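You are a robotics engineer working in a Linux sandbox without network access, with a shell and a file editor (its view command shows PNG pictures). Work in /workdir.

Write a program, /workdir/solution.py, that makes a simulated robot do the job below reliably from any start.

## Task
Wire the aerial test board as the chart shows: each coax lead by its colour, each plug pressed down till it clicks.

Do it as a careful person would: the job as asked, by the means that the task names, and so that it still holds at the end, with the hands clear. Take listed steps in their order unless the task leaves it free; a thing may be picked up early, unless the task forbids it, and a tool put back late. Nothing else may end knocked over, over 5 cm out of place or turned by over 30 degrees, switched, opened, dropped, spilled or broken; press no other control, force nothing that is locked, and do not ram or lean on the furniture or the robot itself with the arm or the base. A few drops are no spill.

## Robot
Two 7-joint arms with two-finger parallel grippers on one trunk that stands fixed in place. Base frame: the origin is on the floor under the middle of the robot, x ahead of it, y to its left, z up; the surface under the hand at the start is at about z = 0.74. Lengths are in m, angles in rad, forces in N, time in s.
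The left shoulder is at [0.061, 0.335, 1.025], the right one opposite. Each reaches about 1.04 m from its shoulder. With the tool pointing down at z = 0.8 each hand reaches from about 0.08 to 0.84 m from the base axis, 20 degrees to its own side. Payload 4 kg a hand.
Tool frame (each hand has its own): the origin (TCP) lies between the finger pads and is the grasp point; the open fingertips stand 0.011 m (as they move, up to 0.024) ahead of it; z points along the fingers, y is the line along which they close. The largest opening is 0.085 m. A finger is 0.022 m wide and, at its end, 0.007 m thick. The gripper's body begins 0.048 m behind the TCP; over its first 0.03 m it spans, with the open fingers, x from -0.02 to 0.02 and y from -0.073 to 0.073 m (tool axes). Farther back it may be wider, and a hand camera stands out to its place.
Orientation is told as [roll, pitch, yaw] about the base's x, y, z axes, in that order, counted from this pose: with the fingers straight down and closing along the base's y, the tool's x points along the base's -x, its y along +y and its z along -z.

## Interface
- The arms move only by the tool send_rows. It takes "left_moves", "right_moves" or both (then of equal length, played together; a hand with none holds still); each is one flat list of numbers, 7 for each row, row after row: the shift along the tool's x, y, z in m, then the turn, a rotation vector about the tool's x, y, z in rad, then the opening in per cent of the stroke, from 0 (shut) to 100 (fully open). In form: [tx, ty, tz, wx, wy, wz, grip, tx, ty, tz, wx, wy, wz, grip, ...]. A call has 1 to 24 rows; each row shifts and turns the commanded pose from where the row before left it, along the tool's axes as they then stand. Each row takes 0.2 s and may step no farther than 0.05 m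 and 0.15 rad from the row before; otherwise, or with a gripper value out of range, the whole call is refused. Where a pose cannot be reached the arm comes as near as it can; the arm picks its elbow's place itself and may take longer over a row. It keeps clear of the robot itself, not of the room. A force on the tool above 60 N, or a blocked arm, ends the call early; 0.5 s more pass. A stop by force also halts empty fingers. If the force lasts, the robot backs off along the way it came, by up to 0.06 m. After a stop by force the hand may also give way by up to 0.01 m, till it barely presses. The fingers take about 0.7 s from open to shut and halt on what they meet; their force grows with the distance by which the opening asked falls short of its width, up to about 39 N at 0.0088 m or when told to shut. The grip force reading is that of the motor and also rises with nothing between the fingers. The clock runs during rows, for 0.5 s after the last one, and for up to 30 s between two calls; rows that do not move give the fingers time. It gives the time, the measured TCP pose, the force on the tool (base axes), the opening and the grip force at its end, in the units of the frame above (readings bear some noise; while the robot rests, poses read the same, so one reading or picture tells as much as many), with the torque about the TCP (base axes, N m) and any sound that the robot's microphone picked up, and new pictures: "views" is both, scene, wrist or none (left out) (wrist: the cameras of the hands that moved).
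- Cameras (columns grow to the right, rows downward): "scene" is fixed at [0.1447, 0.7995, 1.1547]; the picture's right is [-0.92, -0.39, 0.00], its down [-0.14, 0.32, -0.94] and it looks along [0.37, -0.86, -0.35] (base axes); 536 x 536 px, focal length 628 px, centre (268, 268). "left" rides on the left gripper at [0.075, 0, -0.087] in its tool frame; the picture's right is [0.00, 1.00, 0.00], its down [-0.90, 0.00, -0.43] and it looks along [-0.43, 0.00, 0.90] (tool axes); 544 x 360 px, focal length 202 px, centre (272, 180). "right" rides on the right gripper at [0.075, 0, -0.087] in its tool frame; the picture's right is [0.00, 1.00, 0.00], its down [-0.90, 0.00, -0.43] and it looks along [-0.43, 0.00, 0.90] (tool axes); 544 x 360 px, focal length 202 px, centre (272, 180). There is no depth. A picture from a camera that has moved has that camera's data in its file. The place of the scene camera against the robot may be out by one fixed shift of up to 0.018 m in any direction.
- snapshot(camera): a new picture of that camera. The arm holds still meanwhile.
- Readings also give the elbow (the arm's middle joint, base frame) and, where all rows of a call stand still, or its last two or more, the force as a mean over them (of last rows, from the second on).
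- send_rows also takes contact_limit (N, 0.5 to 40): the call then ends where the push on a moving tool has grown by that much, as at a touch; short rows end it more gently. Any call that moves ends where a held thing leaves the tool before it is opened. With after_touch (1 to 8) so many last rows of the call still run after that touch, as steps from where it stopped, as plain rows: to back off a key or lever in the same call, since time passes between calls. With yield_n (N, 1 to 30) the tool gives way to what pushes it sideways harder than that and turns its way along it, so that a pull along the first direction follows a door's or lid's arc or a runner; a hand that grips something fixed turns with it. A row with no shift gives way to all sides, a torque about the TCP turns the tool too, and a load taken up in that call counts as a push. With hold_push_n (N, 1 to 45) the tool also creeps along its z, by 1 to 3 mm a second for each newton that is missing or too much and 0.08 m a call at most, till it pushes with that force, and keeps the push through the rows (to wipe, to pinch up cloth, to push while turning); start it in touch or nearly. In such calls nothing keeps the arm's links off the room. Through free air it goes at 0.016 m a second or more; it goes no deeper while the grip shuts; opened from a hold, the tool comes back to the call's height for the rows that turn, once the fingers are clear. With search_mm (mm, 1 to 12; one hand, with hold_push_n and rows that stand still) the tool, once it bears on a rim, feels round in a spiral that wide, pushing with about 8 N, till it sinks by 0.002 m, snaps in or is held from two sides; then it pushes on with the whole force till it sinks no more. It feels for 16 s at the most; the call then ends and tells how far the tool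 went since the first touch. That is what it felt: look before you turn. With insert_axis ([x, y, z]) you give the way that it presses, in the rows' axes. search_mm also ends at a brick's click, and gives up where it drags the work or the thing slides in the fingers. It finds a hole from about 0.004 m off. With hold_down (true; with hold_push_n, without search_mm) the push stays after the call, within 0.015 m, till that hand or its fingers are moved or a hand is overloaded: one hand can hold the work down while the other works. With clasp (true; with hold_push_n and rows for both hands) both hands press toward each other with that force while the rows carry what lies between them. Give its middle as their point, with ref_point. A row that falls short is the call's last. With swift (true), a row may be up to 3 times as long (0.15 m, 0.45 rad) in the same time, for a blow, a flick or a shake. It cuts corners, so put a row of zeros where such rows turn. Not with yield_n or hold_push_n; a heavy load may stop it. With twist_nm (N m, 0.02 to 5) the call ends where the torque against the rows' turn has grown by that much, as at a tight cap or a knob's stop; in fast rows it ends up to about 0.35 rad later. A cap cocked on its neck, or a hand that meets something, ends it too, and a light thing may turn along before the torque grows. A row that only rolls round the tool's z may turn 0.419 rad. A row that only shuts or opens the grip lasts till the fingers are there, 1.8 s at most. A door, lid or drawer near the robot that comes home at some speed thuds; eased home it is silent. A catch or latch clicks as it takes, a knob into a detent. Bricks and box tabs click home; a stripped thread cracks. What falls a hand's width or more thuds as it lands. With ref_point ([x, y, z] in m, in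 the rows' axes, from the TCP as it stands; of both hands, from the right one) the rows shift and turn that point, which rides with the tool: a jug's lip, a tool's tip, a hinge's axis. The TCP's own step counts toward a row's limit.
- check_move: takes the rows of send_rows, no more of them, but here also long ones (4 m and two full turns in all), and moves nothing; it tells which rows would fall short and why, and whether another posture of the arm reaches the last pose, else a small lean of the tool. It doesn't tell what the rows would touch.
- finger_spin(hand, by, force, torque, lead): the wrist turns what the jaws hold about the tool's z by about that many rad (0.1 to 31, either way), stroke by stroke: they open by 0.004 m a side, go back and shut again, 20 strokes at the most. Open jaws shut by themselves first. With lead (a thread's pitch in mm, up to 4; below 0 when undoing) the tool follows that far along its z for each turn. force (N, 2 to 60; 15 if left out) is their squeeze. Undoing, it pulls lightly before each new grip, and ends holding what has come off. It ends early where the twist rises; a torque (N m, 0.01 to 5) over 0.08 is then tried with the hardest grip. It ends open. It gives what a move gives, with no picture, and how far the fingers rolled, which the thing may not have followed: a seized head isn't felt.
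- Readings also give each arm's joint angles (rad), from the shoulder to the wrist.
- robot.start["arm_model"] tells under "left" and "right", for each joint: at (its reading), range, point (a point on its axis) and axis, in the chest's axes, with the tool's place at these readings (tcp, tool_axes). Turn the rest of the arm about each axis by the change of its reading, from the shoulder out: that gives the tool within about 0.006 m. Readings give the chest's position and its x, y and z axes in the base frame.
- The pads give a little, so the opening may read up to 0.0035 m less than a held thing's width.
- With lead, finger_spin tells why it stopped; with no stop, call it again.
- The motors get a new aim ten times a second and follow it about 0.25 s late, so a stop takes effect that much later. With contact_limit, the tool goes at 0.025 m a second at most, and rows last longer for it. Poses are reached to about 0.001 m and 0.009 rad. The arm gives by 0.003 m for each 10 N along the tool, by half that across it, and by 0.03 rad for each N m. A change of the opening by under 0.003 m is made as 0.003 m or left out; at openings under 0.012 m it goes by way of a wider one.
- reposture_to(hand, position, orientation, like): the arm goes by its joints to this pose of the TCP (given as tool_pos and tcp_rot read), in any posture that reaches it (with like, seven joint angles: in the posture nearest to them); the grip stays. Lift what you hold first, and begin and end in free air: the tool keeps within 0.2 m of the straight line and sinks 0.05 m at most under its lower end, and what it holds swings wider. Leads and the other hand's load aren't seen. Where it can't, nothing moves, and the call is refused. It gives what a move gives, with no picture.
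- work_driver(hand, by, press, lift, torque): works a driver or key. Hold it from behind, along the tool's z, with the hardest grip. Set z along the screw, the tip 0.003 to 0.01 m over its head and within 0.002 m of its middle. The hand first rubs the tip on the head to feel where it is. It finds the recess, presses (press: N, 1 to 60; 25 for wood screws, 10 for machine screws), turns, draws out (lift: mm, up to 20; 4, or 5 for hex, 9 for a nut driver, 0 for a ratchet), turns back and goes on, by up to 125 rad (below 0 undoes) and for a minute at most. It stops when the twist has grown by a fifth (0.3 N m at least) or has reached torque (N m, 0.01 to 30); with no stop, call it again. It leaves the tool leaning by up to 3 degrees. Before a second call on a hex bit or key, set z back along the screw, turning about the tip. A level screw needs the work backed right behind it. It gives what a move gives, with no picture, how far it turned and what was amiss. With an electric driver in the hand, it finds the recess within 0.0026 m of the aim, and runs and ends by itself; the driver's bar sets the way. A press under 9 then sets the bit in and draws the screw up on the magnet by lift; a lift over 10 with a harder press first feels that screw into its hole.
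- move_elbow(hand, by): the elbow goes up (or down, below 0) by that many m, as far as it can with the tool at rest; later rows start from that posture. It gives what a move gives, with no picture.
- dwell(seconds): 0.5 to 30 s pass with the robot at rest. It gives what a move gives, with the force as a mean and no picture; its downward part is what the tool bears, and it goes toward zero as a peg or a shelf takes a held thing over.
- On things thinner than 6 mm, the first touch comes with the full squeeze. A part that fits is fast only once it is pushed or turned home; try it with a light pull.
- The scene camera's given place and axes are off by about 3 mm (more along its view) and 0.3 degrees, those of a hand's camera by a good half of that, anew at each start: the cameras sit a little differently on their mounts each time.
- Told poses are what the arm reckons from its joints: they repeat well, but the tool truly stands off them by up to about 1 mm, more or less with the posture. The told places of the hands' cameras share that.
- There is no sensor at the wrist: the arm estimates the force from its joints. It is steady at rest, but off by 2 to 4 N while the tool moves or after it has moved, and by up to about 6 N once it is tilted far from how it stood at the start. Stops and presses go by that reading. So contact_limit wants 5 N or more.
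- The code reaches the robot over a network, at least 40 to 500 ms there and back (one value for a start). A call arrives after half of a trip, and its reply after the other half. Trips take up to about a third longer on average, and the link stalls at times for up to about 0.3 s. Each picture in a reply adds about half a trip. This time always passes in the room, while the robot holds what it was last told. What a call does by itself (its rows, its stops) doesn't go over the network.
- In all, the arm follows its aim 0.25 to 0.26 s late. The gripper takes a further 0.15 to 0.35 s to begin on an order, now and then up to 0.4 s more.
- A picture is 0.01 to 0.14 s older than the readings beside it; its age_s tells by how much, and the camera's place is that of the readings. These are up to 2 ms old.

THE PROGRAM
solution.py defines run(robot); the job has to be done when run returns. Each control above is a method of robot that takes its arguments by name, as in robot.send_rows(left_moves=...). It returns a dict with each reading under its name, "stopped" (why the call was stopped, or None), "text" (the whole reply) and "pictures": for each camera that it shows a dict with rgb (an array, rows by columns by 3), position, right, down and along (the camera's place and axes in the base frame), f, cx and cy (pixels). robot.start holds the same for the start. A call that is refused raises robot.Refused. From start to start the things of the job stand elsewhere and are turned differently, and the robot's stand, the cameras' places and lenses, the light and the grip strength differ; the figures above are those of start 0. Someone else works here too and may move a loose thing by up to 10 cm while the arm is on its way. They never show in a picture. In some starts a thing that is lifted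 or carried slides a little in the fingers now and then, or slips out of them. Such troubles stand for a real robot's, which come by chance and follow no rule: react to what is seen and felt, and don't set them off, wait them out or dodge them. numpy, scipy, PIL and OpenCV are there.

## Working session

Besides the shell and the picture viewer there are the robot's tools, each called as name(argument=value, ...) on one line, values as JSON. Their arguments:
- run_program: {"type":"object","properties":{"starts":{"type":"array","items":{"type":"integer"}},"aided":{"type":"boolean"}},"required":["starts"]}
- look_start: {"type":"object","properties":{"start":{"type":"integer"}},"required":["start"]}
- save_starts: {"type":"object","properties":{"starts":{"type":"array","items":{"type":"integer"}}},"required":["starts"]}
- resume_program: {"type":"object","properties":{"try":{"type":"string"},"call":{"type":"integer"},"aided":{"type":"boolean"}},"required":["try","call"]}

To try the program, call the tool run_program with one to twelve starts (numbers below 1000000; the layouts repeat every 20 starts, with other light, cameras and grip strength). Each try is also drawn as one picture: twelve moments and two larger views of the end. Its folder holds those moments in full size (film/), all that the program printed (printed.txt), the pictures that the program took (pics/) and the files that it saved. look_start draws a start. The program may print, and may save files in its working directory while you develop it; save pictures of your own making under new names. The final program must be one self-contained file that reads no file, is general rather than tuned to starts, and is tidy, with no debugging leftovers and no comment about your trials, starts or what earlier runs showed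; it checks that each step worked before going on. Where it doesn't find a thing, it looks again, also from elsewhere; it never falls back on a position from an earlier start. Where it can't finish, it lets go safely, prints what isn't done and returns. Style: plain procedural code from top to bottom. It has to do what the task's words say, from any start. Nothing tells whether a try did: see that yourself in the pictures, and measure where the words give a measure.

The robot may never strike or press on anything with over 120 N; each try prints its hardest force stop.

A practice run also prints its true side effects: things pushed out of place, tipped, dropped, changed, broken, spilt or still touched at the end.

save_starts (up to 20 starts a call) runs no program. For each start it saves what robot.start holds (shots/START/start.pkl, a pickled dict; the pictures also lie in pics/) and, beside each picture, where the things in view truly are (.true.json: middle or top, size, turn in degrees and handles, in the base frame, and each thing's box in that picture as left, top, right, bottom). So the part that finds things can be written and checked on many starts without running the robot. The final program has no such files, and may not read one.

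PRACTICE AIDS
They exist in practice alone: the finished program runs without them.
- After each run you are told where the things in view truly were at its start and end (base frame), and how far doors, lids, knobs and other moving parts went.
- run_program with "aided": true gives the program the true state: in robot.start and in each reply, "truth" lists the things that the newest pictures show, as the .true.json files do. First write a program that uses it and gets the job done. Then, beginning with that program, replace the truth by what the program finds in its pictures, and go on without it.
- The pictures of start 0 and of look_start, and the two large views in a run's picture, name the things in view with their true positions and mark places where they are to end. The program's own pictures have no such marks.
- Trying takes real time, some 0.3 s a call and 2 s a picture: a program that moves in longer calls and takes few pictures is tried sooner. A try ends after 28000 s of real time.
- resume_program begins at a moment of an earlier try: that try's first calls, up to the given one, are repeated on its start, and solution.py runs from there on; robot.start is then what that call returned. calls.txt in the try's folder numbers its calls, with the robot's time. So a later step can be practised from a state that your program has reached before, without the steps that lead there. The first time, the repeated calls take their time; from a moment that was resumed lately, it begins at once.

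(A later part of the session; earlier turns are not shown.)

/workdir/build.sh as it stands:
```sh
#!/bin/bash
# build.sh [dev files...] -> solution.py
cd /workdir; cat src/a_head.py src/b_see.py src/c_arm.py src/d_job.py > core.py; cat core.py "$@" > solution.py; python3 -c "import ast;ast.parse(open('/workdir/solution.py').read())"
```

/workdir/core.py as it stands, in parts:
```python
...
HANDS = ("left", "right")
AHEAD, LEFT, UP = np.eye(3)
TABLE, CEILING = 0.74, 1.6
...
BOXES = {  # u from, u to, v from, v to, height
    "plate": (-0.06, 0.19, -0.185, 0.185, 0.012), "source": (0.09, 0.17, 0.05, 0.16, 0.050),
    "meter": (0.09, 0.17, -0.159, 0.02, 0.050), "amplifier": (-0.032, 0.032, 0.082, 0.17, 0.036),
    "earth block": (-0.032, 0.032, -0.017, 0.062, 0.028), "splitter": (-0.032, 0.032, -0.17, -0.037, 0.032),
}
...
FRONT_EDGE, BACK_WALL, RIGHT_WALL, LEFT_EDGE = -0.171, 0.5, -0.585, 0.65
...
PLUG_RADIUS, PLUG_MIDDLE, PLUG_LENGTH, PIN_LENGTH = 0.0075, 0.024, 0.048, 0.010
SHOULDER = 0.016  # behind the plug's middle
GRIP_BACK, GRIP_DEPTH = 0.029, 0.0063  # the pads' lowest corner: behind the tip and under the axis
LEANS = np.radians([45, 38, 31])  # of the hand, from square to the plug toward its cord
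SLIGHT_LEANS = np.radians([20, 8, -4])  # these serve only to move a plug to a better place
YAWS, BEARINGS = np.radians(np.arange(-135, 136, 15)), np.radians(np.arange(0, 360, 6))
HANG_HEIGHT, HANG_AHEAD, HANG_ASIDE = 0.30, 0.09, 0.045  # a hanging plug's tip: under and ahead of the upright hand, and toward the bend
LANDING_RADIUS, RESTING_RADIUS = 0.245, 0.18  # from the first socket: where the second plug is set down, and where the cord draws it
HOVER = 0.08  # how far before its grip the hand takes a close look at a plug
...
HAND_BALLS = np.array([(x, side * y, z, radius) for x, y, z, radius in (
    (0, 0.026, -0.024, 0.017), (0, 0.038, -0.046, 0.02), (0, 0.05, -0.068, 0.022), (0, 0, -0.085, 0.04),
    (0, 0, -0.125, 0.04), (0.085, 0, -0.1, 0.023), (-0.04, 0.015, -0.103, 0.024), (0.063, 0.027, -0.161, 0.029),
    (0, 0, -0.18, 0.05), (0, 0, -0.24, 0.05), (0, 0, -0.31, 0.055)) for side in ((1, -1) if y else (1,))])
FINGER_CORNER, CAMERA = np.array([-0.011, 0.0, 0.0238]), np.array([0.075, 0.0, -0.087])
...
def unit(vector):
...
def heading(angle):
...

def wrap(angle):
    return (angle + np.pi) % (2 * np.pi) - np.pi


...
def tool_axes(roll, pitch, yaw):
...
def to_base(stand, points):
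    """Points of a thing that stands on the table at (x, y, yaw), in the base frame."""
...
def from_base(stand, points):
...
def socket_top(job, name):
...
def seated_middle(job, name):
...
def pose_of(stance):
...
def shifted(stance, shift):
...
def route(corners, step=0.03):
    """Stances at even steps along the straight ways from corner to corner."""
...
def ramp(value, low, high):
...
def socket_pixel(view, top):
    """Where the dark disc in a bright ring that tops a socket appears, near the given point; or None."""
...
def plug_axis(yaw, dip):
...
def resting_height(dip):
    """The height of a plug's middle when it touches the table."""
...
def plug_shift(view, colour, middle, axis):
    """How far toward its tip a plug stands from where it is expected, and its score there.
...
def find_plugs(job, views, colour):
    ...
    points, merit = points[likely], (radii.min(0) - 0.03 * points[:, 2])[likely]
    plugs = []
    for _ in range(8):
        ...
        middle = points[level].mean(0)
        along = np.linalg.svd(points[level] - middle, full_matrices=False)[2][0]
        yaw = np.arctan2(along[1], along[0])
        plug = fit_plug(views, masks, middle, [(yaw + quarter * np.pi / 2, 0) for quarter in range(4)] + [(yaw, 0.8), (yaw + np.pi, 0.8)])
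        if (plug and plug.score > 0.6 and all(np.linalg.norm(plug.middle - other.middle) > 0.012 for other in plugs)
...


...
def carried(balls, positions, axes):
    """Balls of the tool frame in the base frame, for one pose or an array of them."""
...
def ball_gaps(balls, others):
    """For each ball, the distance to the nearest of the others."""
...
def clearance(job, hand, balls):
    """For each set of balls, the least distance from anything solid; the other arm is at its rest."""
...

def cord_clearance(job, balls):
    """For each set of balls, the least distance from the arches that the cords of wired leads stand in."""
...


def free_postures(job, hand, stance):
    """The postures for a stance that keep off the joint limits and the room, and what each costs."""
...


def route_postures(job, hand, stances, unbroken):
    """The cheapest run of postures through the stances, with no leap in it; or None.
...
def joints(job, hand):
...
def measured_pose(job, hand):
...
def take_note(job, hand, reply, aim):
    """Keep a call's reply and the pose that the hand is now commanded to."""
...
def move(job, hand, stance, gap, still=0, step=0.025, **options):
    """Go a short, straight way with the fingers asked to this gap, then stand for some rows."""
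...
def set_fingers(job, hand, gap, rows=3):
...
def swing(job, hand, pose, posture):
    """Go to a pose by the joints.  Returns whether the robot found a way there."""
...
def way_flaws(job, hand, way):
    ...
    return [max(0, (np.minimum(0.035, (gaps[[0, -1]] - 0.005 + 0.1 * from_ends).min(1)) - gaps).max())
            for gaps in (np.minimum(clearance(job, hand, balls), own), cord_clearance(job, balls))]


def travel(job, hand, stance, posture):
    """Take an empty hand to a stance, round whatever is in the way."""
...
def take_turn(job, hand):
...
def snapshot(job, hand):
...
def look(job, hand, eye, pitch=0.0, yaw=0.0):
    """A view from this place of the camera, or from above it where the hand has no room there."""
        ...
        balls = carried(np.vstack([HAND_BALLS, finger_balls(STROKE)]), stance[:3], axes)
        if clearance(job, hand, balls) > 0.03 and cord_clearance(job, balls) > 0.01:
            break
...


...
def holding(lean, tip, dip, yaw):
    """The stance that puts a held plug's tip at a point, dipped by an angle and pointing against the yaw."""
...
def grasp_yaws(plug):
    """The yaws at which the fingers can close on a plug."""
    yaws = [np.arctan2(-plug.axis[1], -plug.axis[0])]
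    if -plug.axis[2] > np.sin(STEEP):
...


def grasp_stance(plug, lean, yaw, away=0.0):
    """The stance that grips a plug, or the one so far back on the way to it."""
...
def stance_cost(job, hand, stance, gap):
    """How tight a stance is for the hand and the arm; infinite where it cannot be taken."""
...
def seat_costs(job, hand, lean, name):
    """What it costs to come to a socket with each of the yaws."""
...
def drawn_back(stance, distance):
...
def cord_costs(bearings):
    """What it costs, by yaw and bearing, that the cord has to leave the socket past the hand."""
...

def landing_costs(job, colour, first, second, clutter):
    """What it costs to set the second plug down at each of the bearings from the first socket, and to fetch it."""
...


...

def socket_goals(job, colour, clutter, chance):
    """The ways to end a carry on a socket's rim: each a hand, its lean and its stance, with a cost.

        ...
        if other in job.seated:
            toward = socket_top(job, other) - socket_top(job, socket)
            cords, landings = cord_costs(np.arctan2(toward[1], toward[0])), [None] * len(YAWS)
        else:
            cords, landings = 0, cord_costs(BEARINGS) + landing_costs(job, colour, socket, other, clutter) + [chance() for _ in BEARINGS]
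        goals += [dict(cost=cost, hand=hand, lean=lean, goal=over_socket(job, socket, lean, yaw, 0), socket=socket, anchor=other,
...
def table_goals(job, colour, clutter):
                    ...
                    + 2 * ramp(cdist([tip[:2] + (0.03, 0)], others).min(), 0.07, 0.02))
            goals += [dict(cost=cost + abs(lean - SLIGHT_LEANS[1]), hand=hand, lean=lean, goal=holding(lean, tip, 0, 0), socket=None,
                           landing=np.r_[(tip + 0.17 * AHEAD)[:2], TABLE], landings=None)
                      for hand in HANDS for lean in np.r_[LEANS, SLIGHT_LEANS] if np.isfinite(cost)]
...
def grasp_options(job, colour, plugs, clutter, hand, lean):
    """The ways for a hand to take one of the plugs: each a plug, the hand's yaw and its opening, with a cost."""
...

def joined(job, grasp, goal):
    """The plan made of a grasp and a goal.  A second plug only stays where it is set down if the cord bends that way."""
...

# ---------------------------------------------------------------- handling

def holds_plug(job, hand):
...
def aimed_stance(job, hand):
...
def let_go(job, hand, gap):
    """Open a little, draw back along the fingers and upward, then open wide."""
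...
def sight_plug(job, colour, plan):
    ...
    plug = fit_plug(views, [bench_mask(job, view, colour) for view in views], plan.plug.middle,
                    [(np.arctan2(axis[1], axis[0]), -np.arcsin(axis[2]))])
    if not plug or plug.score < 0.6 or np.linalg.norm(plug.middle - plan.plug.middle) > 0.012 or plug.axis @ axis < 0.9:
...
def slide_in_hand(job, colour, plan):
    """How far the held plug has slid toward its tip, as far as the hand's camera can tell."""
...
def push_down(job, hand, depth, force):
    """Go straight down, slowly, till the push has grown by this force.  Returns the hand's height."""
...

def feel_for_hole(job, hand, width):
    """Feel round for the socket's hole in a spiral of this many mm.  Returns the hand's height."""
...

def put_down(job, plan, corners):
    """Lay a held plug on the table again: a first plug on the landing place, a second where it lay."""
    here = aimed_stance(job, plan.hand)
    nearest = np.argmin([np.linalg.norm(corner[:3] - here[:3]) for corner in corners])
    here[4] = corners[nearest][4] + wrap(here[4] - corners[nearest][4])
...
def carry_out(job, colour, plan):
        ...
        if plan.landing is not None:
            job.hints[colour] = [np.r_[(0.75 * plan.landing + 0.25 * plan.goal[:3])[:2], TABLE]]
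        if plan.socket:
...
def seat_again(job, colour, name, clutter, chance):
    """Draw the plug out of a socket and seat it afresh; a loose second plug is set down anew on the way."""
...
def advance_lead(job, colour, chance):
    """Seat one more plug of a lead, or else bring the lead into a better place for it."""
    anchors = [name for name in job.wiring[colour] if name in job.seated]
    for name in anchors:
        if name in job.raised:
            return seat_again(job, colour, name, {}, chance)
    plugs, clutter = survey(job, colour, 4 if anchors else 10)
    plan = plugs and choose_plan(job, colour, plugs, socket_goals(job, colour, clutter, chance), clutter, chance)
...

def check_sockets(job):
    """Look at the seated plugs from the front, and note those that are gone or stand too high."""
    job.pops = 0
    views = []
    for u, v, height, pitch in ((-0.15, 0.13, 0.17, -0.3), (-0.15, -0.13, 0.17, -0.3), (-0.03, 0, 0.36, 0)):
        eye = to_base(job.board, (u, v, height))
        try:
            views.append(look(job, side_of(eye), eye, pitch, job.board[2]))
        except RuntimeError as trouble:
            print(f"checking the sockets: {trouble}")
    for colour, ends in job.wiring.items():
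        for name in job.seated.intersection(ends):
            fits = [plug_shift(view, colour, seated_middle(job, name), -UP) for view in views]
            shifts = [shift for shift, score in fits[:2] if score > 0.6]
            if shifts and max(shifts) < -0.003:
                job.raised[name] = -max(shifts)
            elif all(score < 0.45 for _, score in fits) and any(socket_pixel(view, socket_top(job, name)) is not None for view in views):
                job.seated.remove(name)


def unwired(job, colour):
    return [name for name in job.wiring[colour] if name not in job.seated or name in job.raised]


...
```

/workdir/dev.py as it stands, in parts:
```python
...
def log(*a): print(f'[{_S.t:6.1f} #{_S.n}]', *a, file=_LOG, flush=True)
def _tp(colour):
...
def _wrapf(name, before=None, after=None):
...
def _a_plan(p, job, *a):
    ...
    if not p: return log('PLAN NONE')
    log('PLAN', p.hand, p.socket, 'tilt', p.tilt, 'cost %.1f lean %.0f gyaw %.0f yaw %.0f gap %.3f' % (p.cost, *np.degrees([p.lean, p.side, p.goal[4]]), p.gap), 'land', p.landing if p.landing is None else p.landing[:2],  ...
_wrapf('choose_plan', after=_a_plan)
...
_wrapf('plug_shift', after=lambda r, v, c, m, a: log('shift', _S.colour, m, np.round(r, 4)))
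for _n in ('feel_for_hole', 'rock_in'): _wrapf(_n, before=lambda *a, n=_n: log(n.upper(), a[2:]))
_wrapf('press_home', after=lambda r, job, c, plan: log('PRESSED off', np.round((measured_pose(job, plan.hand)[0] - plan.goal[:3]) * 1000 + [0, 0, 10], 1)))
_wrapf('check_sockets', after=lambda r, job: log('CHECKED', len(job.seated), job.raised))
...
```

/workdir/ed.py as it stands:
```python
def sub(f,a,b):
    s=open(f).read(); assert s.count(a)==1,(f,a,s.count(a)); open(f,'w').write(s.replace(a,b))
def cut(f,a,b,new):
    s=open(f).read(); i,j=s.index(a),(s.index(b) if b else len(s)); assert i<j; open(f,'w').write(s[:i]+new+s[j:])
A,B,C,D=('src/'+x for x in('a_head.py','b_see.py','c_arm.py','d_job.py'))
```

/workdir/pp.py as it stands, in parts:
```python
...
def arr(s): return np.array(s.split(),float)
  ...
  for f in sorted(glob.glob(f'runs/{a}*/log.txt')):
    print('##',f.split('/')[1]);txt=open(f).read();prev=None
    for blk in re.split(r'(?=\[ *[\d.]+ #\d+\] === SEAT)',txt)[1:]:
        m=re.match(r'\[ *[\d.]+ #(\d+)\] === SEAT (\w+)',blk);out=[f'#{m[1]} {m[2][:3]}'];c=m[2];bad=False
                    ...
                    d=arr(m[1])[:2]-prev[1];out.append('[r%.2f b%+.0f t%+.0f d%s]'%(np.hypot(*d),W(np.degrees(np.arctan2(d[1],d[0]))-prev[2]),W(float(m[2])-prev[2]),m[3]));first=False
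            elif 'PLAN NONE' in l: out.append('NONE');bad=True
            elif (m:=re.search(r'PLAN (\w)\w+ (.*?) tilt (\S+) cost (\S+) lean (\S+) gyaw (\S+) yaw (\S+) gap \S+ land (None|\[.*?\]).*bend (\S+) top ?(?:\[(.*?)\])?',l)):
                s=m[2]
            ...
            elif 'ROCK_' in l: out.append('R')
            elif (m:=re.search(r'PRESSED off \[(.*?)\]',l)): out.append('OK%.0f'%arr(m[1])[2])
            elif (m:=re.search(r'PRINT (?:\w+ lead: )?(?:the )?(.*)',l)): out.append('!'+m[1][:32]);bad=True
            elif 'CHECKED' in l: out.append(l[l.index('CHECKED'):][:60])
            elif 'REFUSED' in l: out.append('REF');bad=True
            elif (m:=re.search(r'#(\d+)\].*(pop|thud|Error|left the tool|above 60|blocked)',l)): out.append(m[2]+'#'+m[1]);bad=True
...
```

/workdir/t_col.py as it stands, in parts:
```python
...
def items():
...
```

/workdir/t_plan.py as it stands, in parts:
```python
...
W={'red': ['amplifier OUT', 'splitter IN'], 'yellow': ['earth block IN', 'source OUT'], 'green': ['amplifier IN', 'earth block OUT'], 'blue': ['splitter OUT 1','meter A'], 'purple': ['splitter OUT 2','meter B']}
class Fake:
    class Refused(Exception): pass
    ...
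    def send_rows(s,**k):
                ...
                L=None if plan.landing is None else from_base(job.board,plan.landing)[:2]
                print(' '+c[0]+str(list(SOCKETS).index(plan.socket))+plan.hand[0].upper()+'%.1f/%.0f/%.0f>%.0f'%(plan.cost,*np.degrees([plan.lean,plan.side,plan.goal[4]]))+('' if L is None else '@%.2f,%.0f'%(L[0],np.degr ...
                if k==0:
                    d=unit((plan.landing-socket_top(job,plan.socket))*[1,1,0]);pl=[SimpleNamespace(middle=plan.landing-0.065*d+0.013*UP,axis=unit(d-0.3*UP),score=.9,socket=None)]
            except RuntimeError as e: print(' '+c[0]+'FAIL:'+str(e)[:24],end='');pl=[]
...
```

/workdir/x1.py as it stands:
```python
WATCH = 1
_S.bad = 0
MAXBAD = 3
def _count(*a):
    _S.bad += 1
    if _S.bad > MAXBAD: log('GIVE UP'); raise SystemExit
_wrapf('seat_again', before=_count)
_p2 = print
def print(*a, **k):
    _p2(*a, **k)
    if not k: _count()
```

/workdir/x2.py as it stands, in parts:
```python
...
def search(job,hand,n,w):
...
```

resume_program(try="017_start6", call=181, aided=true)

```text
start 6: the program ran to its end; ended at 389 s after 27 calls; force stops 0; side effects: none; picture: runs/022_start6/film.png
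truly, at the start (base frame, m): yellow coax lead middle [0.352, 0.382, 0.75]; yellow coax plug middle [0.263, 0.35, 0.747], turned -70.0 degrees; yellow coax plug middle [0.278, 0.309, 0.747], turned -70.0 degrees; green coax lead middle [0.446, 0.291, 0.743]; green coax plug middle [0.373, 0.357, 0.747], turned -127.0 degrees; green coax plug middle [0.346, 0.322, 0.747], turned -127.0 degrees; red coax lead middle [0.36, 0.401, 0.743]; blue coax lead middle [0.483, -0.317, 0.743]; blue coax plug middle [0.386, -0.289, 0.747], turned -93.0 degrees; blue coax plug middle [0.38, -0.332, 0.747], turned -94.0 degrees; purple coax lead middle [0.568, -0.228, 0.743]; purple coax plug middle [0.475, -0.184, 0.747], turned -104.0 degrees; purple coax plug middle [0.468, -0.225, 0.747], turned -104.0 degrees; wiring chart middle [0.685, 0.183, 0.873], turned -82.0 degrees
truly, at the end (base frame, m): yellow coax lead middle [0.538, 0.267, 0.862]; yellow coax plug middle [0.498, 0.303, 0.761], turned -125.0 degrees; yellow coax plug middle [0.5, 0.195, 0.812], turned -65.0 degrees; green coax lead middle [0.446, 0.291, 0.743]; green coax plug middle [0.373, 0.357, 0.748], turned -127.0 degrees; green coax plug middle [0.346, 0.322, 0.747], turned -127.0 degrees; red coax lead middle [0.361, 0.401, 0.743]; red coax plug middle [0.259, 0.401, 0.748], turned -101.0 degrees; blue coax lead middle [0.452, 0.051, 0.836]; blue coax plug middle [0.371, -0.037, 0.795], turned -118.0 degrees; blue coax plug middle [0.5, 0.059, 0.813], turned -122.0 degrees; purple coax lead middle [0.454, -0.004, 0.835]; purple coax plug middle [0.371, -0.084, 0.794], turned -141.0 degrees; purple coax plug middle [0.5, 0.008, 0.812], turned -125.0 degrees; wiring chart middle [0.685, 0.183, 0.873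], turned -82.0 degrees
start [2.3 2.3 5. ] tilt 6 hand [ 0.   3.3 -6.4] 0.0148 [-1.9, -2.8, 7.8] 4
centred [2.3 2.3 6. ] tilt 6 hand [ 1.3  1.6 -5.8] 0.0148 [3.4, 3.1, -4.4] 4
open [2.3 2.3 6. ] tilt 6 hand [ 1.3  1.6 -5.8] 0.0216 [0.2, 2.0, -1.2] 4
up [2.3 2.3 6. ] tilt 6 hand [ 8.1  5.1 23.4] 0.0216 [-0.2, 1.2, 0.4] 4
shut [2.3 1.3 6. ] tilt 5 hand [ 8.4  5.  23.5] 0.006 [0.2, 0.9, 0.4] 4
down [3.3 1.3 5. ] tilt 8 hand [10.   4.3 22.5] 0.006 [-0.7, 3.0, 23.7] 4
sway [3.3 1.3 5. ] tilt 9 hand [10.8  4.7 22. ] 0.006 [-2.8, 2.1, 24.4] 4
sway [4.3 1.3 5. ] tilt 10 hand [11.8  5.  21.7] 0.006 [-4.2, 1.4, 24.5] 4
sway [4.3 1.3 5. ] tilt 10 hand [11.8  5.  21.6] 0.006 [-1.5, 3.2, 24.3] 4
sway [3.3 1.3 5. ] tilt 10 hand [11.3  4.9 21.9] 0.006 [1.9, 3.7, 23.5] 4
sway [3.3 1.3 5. ] tilt 7 hand [ 9.2  3.8 21.7] 0.006 [1.3, 4.1, 24.9] 4
sway [2.3 0.3 4. ] tilt 5 hand [ 7.7  2.9 21.4] 0.006 [1.9, 3.7, 22.9] 4
sway [0.3 0.3 0. ] tilt 2 hand [ 4.8  1.9 17.5] 0.006 [-0.8, 3.0, 21.4] 5
free [0.3 0.3 0. ] tilt 1 hand [ 5.3  1.8 17.5] 0.03 [-1.9, 1.8, 2.6] 5
```

```bash
cd /workdir; cp -r src src_017; cat > e1.py <<'E'
from ed import *
sub(A,"LANDING_RADIUS, RESTING_RADIUS = 0.245, 0.18  # from the first socket: where the second plug is set down, and where the cord draws it",
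"LANDING_RADIUS, RESTING_RADII = 0.245, (0.11, 0.135, 0.16)  # from the first socket: where the second plug is set down, and where the cord draws it")
sub(A,"SHOULDER = 0.016  # behind the plug's middle\n","SHOULDER = 0.016  # behind the plug's middle\nNECK_HEIGHT, CATCH = 0.038, 0.005  # over its socket and over its seat, for a plug that stands in it unclicked\n")
sub(A,"def wrap(angle):","def bearing(vector):\n    return np.arctan2(vector[1], vector[0])\n\n\ndef wrap(angle):")

cut(C,"def cord_clearance(","def free_postures(",'''def arch(first, last, height, spread):
    """Balls along the arch that a cord stands in between two points, wider where its place is less sure."""
    angle = np.linspace(0, np.pi, 15)[:, None]
    return np.c_[first + (last - first) * (1 - np.cos(angle)) / 2 + height * np.sin(angle) * UP, 0.003 + spread * np.sin(angle)]


def wired_ends(job):
    """For each lead with both plugs in, the two points at which the cord leaves them."""
    return [[socket_top(job, name) + 0.04 * UP for name in ends] for ends in job.wiring.values() if job.seated.issuperset(ends)]


def cord_clearance(job, balls, loose=False):
    """For each set of balls, the least distance from the cords of wired leads and, if asked, of half-wired ones."""
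    arches = [np.zeros((0, 4))] + [arch(*ends, 0.105, 0.017) for ends in wired_ends(job)]
    for colour, ends in job.wiring.items():
        if loose and len(job.seated.intersection(ends)) == 1 and colour in job.hints:
            anchor = socket_top(job, *job.seated.intersection(ends))
            arches.append(arch(anchor + 0.04 * UP, job.hints[colour][0] + 0.03 * UP, 0.11, 0.03))
    return ball_gaps(balls, np.vstack(arches)).min(-1)


def crossing_cost(job, track):
    """What it costs to take a plug along a track that passes through the arch of a wired lead."""
    chords = np.vstack([np.linspace(*ends, 15)[:, :2] for ends in wired_ends(job)] + [(9, 9)])
    return 6 * ramp(cdist(track[:, :2], chords).min(), 0.035, 0.01)


''')
sub(C,"cord_clearance(job, balls))]","cord_clearance(job, balls, True))]")
sub(C,"cord_clearance(job, balls) > 0.01","cord_clearance(job, balls, True) > 0.01")

cut(D,"def landing_costs(","def socket_goals(",'''def round_anchor(anchor, start, end, sense, radius):
    """A way from one point to another round a socket, within a radius of it, and the angle that it sweeps."""
    sweep = sense * ((sense * (bearing(end - anchor) - bearing(start - anchor))) % (2 * np.pi))
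    shares = np.linspace(0, 1, 3 + int(abs(sweep) / 0.8))[:-1]
    radii = np.interp(shares, (0, 1), [np.linalg.norm((point - anchor)[:2]) for point in (start, end)]).clip(0, radius)
    return np.array([anchor + reach * heading(bearing(start - anchor) + share * sweep) for share, reach in zip(shares, radii)]), sweep


def resting_plug(foot, way, side, radius):
    """How a second plug comes to rest when set down this way from a socket, with the cord bent to a side of the hand."""
    return SimpleNamespace(middle=np.r_[(foot + radius * heading(way - 0.25 * side))[:2], resting_height(0.45)],
                           axis=plug_axis(way + 0.6 * side, 0.45))


def landing_costs(job, colour, first, second, clutter):
    """What it costs to set the second plug down and to fetch it, by the side of the cord's bend and the bearing from the first socket."""
    foot, target = np.r_[socket_top(job, first)[:2], TABLE], socket_top(job, second)
    others = np.vstack([points[:, :2] for other, points in clutter.items() if other != colour] + [(9, 9)])
    later = SimpleNamespace(**{**vars(job), "seated": job.seated | {first}})
    seats = {(hand, lean): seat_costs(later, hand, lean, second) + cord_costs(bearing(foot - target)) for hand in HANDS for lean in LEANS}
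    costs = np.full((2, len(BEARINGS)), np.inf)
    for index, way in enumerate(BEARINGS):
        place = foot + np.outer(np.linspace(RESTING_RADII[1], LANDING_RADIUS, 12), heading(way))
        u, v, _ = from_base(job.board, place).T
        edge = min((u - FRONT_EDGE).min(), (LEFT_EDGE - v).min())
        plate = np.maximum(BOXES["plate"][0] - u, np.abs(v) - BOXES["plate"][3]).min()
        if edge < 0.035 or plate < -0.01 or clearance(job, "left", np.c_[place + 0.05 * UP, np.zeros(len(place))][3:]) < 0.049:
            continue
        tracks = [np.linspace(foot, place[0], 12)[3:]] + [round_anchor(foot, place[0], target, sense, 1)[0] for sense in (1, -1)]
        crossings = [crossing_cost(job, np.linspace(track[:-1], track[1:], 8).reshape(-1, 3)) for track in tracks]
        cost = (2 * ramp(edge, 0.09, 0.035) + 4 * ramp(plate, 0.05, -0.01) + 2 * ramp(cdist(place[:, :2], others).min(), 0.05, 0)
                + crossings[0] / 3 + min(crossings[1:]))
        for row, side in zip(costs, (-1, 1)):
            plugs = [resting_plug(foot, way, side, radius) for radius in RESTING_RADII]
            yaw = grasp_yaws(plugs[0])[0]
            fetches = [[stance_cost(later, hand, grasp_stance(plug, lean, yaw), 0.03) + (seat + 0.5 * np.abs(wrap(YAWS - yaw))).min()
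                        for (hand, lean), seat in seats.items()] for plug in plugs]
            row[index] = cost + np.min(fetches, 1).clip(0, 20).mean()
    return costs


def carry_corners(job, plan):
    """The way of a held plug from just over where it lay to just over its goal."""
    grasp, goal = grasp_stance(plan.plug, plan.lean, plan.side), plan.goal
    lifted, arrived = shifted(grasp, 0.04 * UP), shifted(goal, 0.05 * UP)
    if plan.landing is not None:
        raised = np.r_[plan.plug.middle[:2], TABLE + HANG_HEIGHT + 0.07, plan.tilt, plan.side]
        hanging = plan.landing - HANG_AHEAD * heading(goal[4]) - HANG_ASIDE * heading(goal[4] + plan.bend) + HANG_HEIGHT * UP
        hanging = np.r_[hanging, plan.tilt, goal[4]]
        low = np.r_[plan.landing + 0.11 * heading(bearing(goal[:3] - plan.landing)) + 0.15 * UP, goal[3] / 2, goal[4]]
        return [lifted, raised, shifted(hanging, 0.07 * UP), shifted(hanging, -0.03 * UP), low, arrived]
    before = shifted(drawn_back(goal, 0.05), 0.025 * UP)
    points = round_anchor(socket_top(job, plan.anchor), plan.start, before[:3], plan.sense, 0.12 if plan.tilt else 0.09)[0]
    yaws = np.linspace(plan.side, goal[4], len(points) + 1)
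    return [lifted, *(np.r_[point[:2], TABLE + 0.16, plan.tilt, yaw] for point, yaw in zip(points, yaws)), before, shifted(goal, 0.03 * UP)]


''')
sub(D,'''            toward = socket_top(job, other) - socket_top(job, socket)
            cords, landings = cord_costs(np.arctan2(toward[1], toward[0])), [None] * len(YAWS)
''','''            cords, landings = cord_costs(bearing(socket_top(job, other) - socket_top(job, socket))), [None] * len(YAWS)
''')
sub(D,"cords, landings = 0, cord_costs(BEARINGS) + landing_costs(job, colour, socket, other, clutter) + [chance() for _ in BEARINGS]",
"cords, landings = 0, cord_costs(BEARINGS)[:, None] + landing_costs(job, colour, socket, other, clutter) + [chance() for _ in BEARINGS]")
cut(D,"def joined(","# ---------------------------------------------------------------- handling",'''def first_plan(job, plan):
    """Finish the plan for a first plug.  The second only stays where it is set down if the cord bends that way."""
    plan.goal = np.r_[plan.goal[:4], plan.side + wrap(plan.goal[4] - plan.side)]
    if plan.landings is not None:
        costs = plan.landings[int(np.sin(plan.bend) > 0)] + 6 * ramp(np.abs(wrap(BEARINGS - plan.goal[4] - plan.bend)), 0.5, 2)
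        plan.landing = np.r_[socket_top(job, plan.socket)[:2], TABLE] + LANDING_RADIUS * heading(BEARINGS[costs.argmin()])
        plan.cost += costs.min()


def second_plan(job, plan):
    """Finish the plan for a second plug.  The hand turns so that the cord never has to pass behind it."""
    anchor, target = socket_top(job, plan.anchor), socket_top(job, plan.socket)
    before = drawn_back(plan.goal, 0.05)[:3]
    sweep = round_anchor(anchor, plan.start, before, plan.sense, 1)[1] + wrap(bearing(target - anchor) - bearing(before - anchor))
    swivel = wrap(bearing(anchor - target) - plan.goal[4]) - wrap(bearing(anchor - plan.start) - plan.side)
    plan.goal = np.r_[plan.goal[:4], plan.side + sweep - swivel]
    stances = route(carry_corners(job, plan)[:-1])
    pressed = -cord_clearance(job, np.array([carried(HAND_BALLS, *pose_of(stance)) for stance in stances[::2]]))
    plan.cost += 0.15 * abs(sweep + swivel) + crossing_cost(job, stances) + 60 * pressed.clip(0).mean()


def choose_plan(job, colour, plugs, goals, clutter, chance):
    """The cheapest pair of a grasp and a goal that an arm can carry through in one sweep, or None."""
    grasps = {key: grasp_options(job, colour, plugs, clutter, *key) for key in {(goal["hand"], goal["lean"]) for goal in goals}}
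    plans = []
    for goal in goals:
        anchored = goal["anchor"] in job.seated
        for grasp, sense in product(grasps[goal["hand"], goal["lean"]], (1, -1) if anchored else (0,)):
            plan = SimpleNamespace(**{**grasp, **goal, "cost": grasp["cost"] + goal["cost"]}, start=grasp["plug"].middle, sense=sense, tilt=0)
            (second_plan if anchored else first_plan)(job, plan)
            plan.cost += 0.5 * abs(plan.goal[4] - plan.side) + chance()
            plans.append(plan)
    plans = sorted((plan for plan in plans if np.isfinite(plan.cost)), key=lambda plan: plan.cost)
    for plan, tilt in product(plans[:100], (0, -0.4)):
        plan.tilt = tilt
        corners = [grasp_stance(plan.plug, plan.lean, plan.side, away) for away in (HOVER, 0)] + carry_corners(job, plan)
        body = np.array([carried(HAND_BALLS, *pose_of(stance)) for stance in route(corners[2:])])
        if clearance(job, plan.hand, body).min() < 0.015:
            continue
        postures = route_postures(job, plan.hand, route(corners + [shifted(plan.goal, -0.01 * UP)], 0.04), False)
        if postures is not None:
            plan.posture = postures[0]
            return plan
    return None


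''')
sub(D,'goal=holding(lean, tip, 0, 0), socket=None,\n','goal=holding(lean, tip, 0, 0), socket=None, anchor=None,\n')
sub(D,"yaws = [np.arctan2(-plug.axis[1], -plug.axis[0])]","yaws = [bearing(-plug.axis)]")
sub(D,"[(np.arctan2(axis[1], axis[0]), -np.arcsin(axis[2]))]","[(bearing(axis), -np.arcsin(axis[2]))]")
sub(B,"        along = np.linalg.svd(points[level] - middle, full_matrices=False)[2][0]\n        yaw = np.arctan2(along[1], along[0])\n","        yaw = bearing(np.linalg.svd(points[level] - middle, full_matrices=False)[2][0])\n")

cut(D,"def feel_for_hole(","def put_down(",'''def lean_down(job, hand, shifts, **options):
    """Make these shifts while the hand bears straight down.  Returns the hand's height."""
    axes = job.aims[hand][1]
    rows = np.c_[shifts @ axes, np.zeros((len(shifts), 4))]
    take_note(job, hand, job.robot.send_rows(**{hand + "_moves": rows.ravel().tolist()}, insert_axis=(-UP @ axes).tolist(), **options), None)
    job.aims[hand] = measured_pose(job, hand)
    return job.aims[hand][0][2]


def place_hand(job, hand, stance):
    """Go to a stance close by, wherever the last push has left the hand."""
    if not swing(job, hand, pose_of(stance), joints(job, hand)):
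        move(job, hand, stance, job.reply[hand + "_finger_gap"] * (not holds_plug(job, hand)))


def at_neck(job, name, lean, yaw):
    """The stance with the fingers' lowest edge at the neck of a plug that stands unclicked in a socket."""
    pitch = lean - np.pi / 2
    return np.r_[socket_top(job, name) + NECK_HEIGHT * UP - tool_axes(0, pitch, yaw) @ (FINGER_CORNER * [-1, 1, 1]), pitch, yaw]


def height_in_socket(job, hand, colour, name):
    """How far over its seat the hand's camera sees a plug in a socket, or None."""
    shift, score = plug_shift(snapshot(job, hand), colour, seated_middle(job, name) + CATCH * UP, -UP)
    return CATCH - shift if score > 0.45 else None


def push_by_neck(job, hand, name, neck):
    """Bear on the shoulder of a plug that has stuck askew, and sway it till it stands straight and clicks."""
    clicks = job.clicks
    place_hand(job, hand, neck)
    if not 0.003 < set_fingers(job, hand, 0, 6) < 0.0135:
        return
    lean_down(job, hand, np.zeros((5, 3)), hold_push_n=24)
    for turn, count in ((2, 3), (0, 6), (1, 1), (2, 6), (3, 2), (0, 6)):
        for _ in range(count):
            if job.clicks == clicks:
                lean_down(job, hand, np.outer([0.001, 0.001, 0], heading(neck[4] + turn * np.pi / 2)), hold_push_n=24)
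    if job.clicks > clicks:
        job.raised.pop(name)


def press_home(job, colour, plan):
    """Put the held plug into its socket, by feel if need be, and push till it clicks."""
    hand, clicks = plan.hand, job.clicks
    for width in (3, 5, 8):
        place_hand(job, hand, shifted(plan.goal, 0.018 * UP))
        rim = shifted(plan.goal, slide_in_hand(job, colour, plan) * UP)
        move(job, hand, shifted(rim, 0.005 * UP), 0, step=0.005, contact_limit=8)
        height = push_down(job, hand, 0.018, 8)
        if height > rim[2] - 0.0035:
            height = lean_down(job, hand, np.zeros((5, 3)), hold_push_n=9, search_mm=width)
        if height < rim[2] - 0.002:
            push_down(job, hand, 0.024, 25)
            if job.clicks > clicks:
                break
            seen = height_in_socket(job, hand, colour, plan.socket)
            if height < rim[2] - 0.0035 if seen is None else seen < CATCH + 0.003:
                break
        move(job, hand, shifted(aimed_stance(job, hand), 0.02 * UP), 0, step=0.008)
    else:
        raise RuntimeError("the plug did not find its socket")
    job.seated.add(plan.socket)
    job.bends[plan.socket] = plan.goal[4] + plan.bend
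    if job.clicks == clicks:
        job.raised[plan.socket] = CATCH
        set_fingers(job, hand, 0.023, 5)
        push_by_neck(job, hand, plan.socket, at_neck(job, plan.socket, plan.lean, plan.goal[4]))


def press_again(job, colour, name, chance):
    """Look closely at a plug that may not be home, and push it down if it is not."""
    costs = [(cost + chance(), hand, lean, yaw) for hand in HANDS for lean in LEANS for yaw, cost in
             zip(YAWS, seat_costs(SimpleNamespace(**{**vars(job), "seated": job.seated - {name}}), hand, lean, name))]
    for cost, hand, lean, yaw in sorted(costs)[:20]:
        neck = at_neck(job, name, lean, yaw)
        postures = route_postures(job, hand, route([drawn_back(neck, HOVER), neck]), False)
        if np.isfinite(cost) and postures is not None:
            break
    else:
        raise RuntimeError(f"no hand reaches the plug in {name}")
    take_turn(job, hand)
    travel(job, hand, drawn_back(neck, HOVER), postures[0])
    try:
        move(job, hand, drawn_back(neck, HOVER - 0.01), 0.032, still=2)
        move(job, hand, neck, 0.032, contact_limit=8)
        seen = height_in_socket(job, hand, colour, name)
        if seen is None or seen > 2 * CATCH:
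            job.seated.remove(name)
        if name not in job.seated or seen < CATCH / 2:
            job.raised.pop(name)
        else:
            push_by_neck(job, hand, name, neck)
    finally:
        let_go(job, hand, 0.032)


''')
sub(D,'''    here = aimed_stance(job, plan.hand)
    nearest''','''    here = aimed_stance(job, plan.hand)
    nearest''')
sub(D,'''    anchors = [name for name in job.wiring[colour] if name in job.seated]
    for name in anchors:
        if name in job.raised:
            return seat_again(job, colour, name, {}, chance)
''','''    anchors = [name for name in job.wiring[colour] if name in job.seated]
    for name in anchors:
        if name in job.raised:
            return press_again(job, colour, name, chance)
''')
sub(D,"job.hints[colour] = [np.r_[(0.75 * plan.landing + 0.25 * plan.goal[:3])[:2], TABLE]]","job.hints[colour] = [np.r_[(0.6 * plan.landing + 0.4 * plan.goal[:3])[:2], TABLE]]")
E
python3 e1.py && ./build.sh
python3 - <<'E'
import sys; sys.path.insert(0,'/workdir')
from ed import *
sub('t_plan.py',"d=unit((plan.landing-socket_top(job,plan.socket))*[1,1,0]);pl=[SimpleNamespace(middle=plan.landing-0.065*d+0.013*UP,axis=unit(d-0.3*UP),score=.9,socket=None)]",
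"f=socket_top(job,plan.socket);p=resting_plug(f,bearing(plan.landing-f)+RNG.normal(0,.2),np.sign(np.sin(plan.bend)),RNG.uniform(.10,.17));p.axis=plug_axis(bearing(p.axis)+RNG.normal(0,.25),.45);p.score=.9;p.socket=None;pl=[p];job.hints[c]=[np.r_[p.middle[:2],TABLE]]")
sub('t_plan.py',"class Fake:","RNG=np.random.default_rng(1)\nclass Fake:")
sub('t_plan.py',"+('' if L is None else '@%.2f,%.0f'%(L[0],np.degrees(wrap(np.arctan2(*(plan.landing-socket_top(job,plan.socket))[1::-1])-plan.goal[4]-plan.bend)))),end='')","+('%+d'%plan.sense if L is None else '@%.0f'%np.degrees(bearing(plan.landing-socket_top(job,plan.socket))))+('t' if plan.tilt else '')+('(%.0fs)'%t1 if t1>8 else ''),end='')")
E
ls shots | tr '\n' ' '; (python3 t_plan.py 0 1 2 3 4 > v/a.txt &  python3 t_plan.py 5 6 7 8 9 > v/b.txt; wait); cat v/a.txt v/b.txt
```

```text
0 1 10 101 102 103 104 105 106 107 108 109 11 110 111 112 113 114 115 116 117 118 119 12 120 13 14 15 16 17 18 19 2 3 4 5 6 7 8 9 
 0 [ 0.471 -0.086] p6R3.6/38/25>-45@-120 p9R3.1/45/34>-60-1 b5R4.4/38/-3>-45@-108 b8R4.0/38/29>-60-1 y7L2.8/45/6>30@120 y2L2.1/45/-27>0+1 r1L3.7/31/-24>15@108 r4L6.0/38/-26>0+1 g0L3.1/31/33>15@102 g3L7.2/38/-59>-0+1 T301
 1 [ 0.417 -0.035] p6R2.3/45/20>-105@-42 p9R6.8/45/175>300+1 b5R4.4/38/-5>-45@-108 b8R4.0/38/29>-60-1 y7L1.2/45/1>15@78 y2L2.6/45/-56>15+1 r1L4.1/45/13>15@108 r4L6.1/38/-71>-0+1 g0L4.7/38/-34>-135@108 g3L3.7/45/-108>-0+1 T316
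 2 [ 0.42  -0.035] p6R2.2/45/-14>-105@-42 p9R2.4/45/-169>-60+1 b5R4.6/38/16>-45@-108 b8R3.5/45/71>-60-1 y7L1.6/38/2>45@132 y2L2.1/45/-17>15+1 r1L2.9/45/10>15@102 r4L3.3/38/-52>0+1 g0L5.5/31/-1>-135@108 g3R4.2/45/-109>-0+1 T322
 3 [ 0.417 -0.035] p6R1.6/38/-19>-45@-108 p9R2.7/45/31>135+1 b5R7.9/45/-16>-105@-54 b8L4.2/45/172>-60-1 y7L2.5/45/9>0@66 yFAIL:relay None r1L2.9/38/-4>30@108 r4L3.0/38/-14>0+1 g0L3.6/45/25>15@102 g3L6.8/38/-48>0+1 T295
 4 [ 0.371 -0.135] p6R4.5/45/-9>-75@-108 p9R2.7/45/24>135+1 b5R7.0/45/29>-75@-108 b8R4.2/38/18>-60-1 y7L1.1/38/-18>30@96 y2R6.2/45/-71>-45+1 r1L4.3/45/8>0@90 r4L3.5/45/-57>0+1 g0R3.0/38/28>-15@72t g3L3.9/45/-79>0+1 T330
 5 [0.469 0.014] p6R3.7/38/13>75@-42 p9R2.0/38/112>120+1 b5R4.6/45/30>-30@-108 b8L4.0/38/29>-60-1 y7L1.2/45/3>15@96 y2L2.5/45/-51>15+1 r1L4.4/45/4>15@78 r4L3.3/38/-56>-0+1 g0L4.6/45/3>-135@108 g3R3.6/38/-122>-0+1 T327
 6 [0.367 0.065] p6R1.6/38/-14>-45@-108 p9R2.6/45/40>135+1 b5R4.8/45/-3>-30@-108 b8R4.5/38/29>-60-1 y7L1.9/45/20>30@96 y2L2.6/38/-38>45+1 rFAIL:unseen rFAIL:unseen g0L4.6/45/-37>-135@108 gFAIL:relay ('left', np.float6 T230
 7 [ 0.521 -0.035] p6R2.1/45/-33>-30@-108 p9R6.8/45/36>-60-1 b5R4.8/38/-1>-30@-108 b8R3.6/45/56>-60-1 yFAIL:relay ('left', np.float6 yFAIL:unseen r1L4.5/38/35>0@78 r4L3.1/38/-35>0+1 g0L3.7/31/-35>15@102 g3L3.2/38/-47>0+1 T242
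 8 [0.37  0.014] p6R5.8/45/-16>-105@-42 p9L2.2/45/164>225+1 b5R4.4/45/-5>-30@-108 b8R7.1/45/35>-60-1 y7L1.2/45/16>30@114 y2L2.4/45/-38>30+1 r1L8.2/45/-8>-135@102 r4R7.7/45/-101>-15+1 g0L5.3/38/10>-135@108 g3R4.2/45/-123>-0+1 T327
 9 [ 0.371 -0.035] p6R2.0/45/-2>-105@-42 p9R4.2/38/-164>-225+1 b5R4.2/45/-34>-45@-108 b8R3.8/38/33>-60-1 y7L1.2/45/-29>15@102 y2R2.1/45/-57>-45+1 r1L5.4/45/-7>15@96 r4L4.3/38/-69>0+1 g0L5.8/45/29>-135@108 g3R6.7/45/-127>0+1 T338
```

```bash
cd /workdir; cat > e2.py <<'E'
from ed import *
cut(D,"def check_sockets(","def unwired(",'''def check_sockets(job):
    """Look at the seated plugs from both sides and from above.  Note those that are gone and, after a pop, those in doubt."""
    views, popped = [], job.pops
    for side in (1, -1, 0):
        for u, pitch in ((-0.13, -0.55), (-0.11, -0.4), (-0.09, -0.2)) if side else ((-0.03, 0),):
            eye = to_base(job.board, (u, 0.16 * side, 0.19 if side else 0.36))
            try:
                views.append((side, look(job, HANDS[side < 0], eye, pitch, job.board[2] - 0.5 * side)))
                break
            except RuntimeError:
                continue
    job.pops -= popped
    for colour, ends in job.wiring.items():
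        for name in job.seated.intersection(ends):
            fits = [(side, *plug_shift(view, colour, seated_middle(job, name), -UP)) for side, view in views]
            if all(score < 0.45 for _, _, score in fits) and any(socket_pixel(view, socket_top(job, name)) is not None for _, view in views):
                job.seated.remove(name)
                job.raised.pop(name, None)
            elif popped and not any(side and score > 0.6 and shift > -CATCH / 2 for side, shift, score in fits):
                job.raised[name] = CATCH


''')
s=open('dev.py').read()
s=s.replace("for _n in ('feel_for_hole', 'rock_in'): _wrapf(_n, before=lambda *a, n=_n: log(n.upper(), a[2:]))",
"_wrapf('lean_down', before=lambda *a, **k: 'search_mm' in k and log('FEEL_', k))\n_wrapf('push_by_neck', before=lambda *a: log('ROCK_', a[2]))\n_wrapf('press_again', before=lambda job, c, n, *a: log('REPRESS', n))\n_wrapf('height_in_socket', after=lambda r, job, h, c, n: log('HEIGHT', r, 'true', [np.round(p[0] - seated_middle(job, n), 4) for p in _tp(c) if np.linalg.norm(p[0] - seated_middle(job, n)) < .03]))")
s=s.replace("log('PRESSED off', np.round((measured_pose(job, plan.hand)[0] - plan.goal[:3]) * 1000 + [0, 0, 10], 1))","log('PRESSED off', np.round((measured_pose(job, plan.hand)[0] - plan.goal[:3]) * 1000 + [0, 0, 10], 1), 'UNCLICKED' if plan.socket in job.raised else '')")
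s=s.replace("'bend %.0f' % np.degrees(wrap(p.bend)), 'top'","'sense', p.sense, 'bend %.0f' % np.degrees(wrap(p.bend)), 'top'")
open('dev.py','w').write(s)
sub('pp.py',"out.append('OK%.0f'%arr(m[1])[2])","out.append('UNCL' if 'UNCL' in l else 'OK%.0f'%arr(m[1])[2]);bad|='UNCL' in l\n            elif 'REPRESS' in l: out.append(l[l.index('REPRESS'):]);bad=True")
sub('pp.py',";prev=None\n                if m[8]",";prev=None;o+={'1':'+','-1':'-'}.get(re.search(r'sense (\\S+)',l+' sense 0')[1],'')\n                if m[8]")
sub('pp.py',"bad=True\n            elif (m:=re.search(r'#(\\d+)","bad=True\n            elif (m:=re.search(r'#(\\d+)")
sub('pp.py',"elif 'REFUSED' in l: out.append('REF');bad=True","elif 'REFUSED' in l: out+=['REF']*(out[-1]!='REF');bad=True")
E
python3 e2.py && ./build.sh dev.py x1.py
```

```text
(no output)
```

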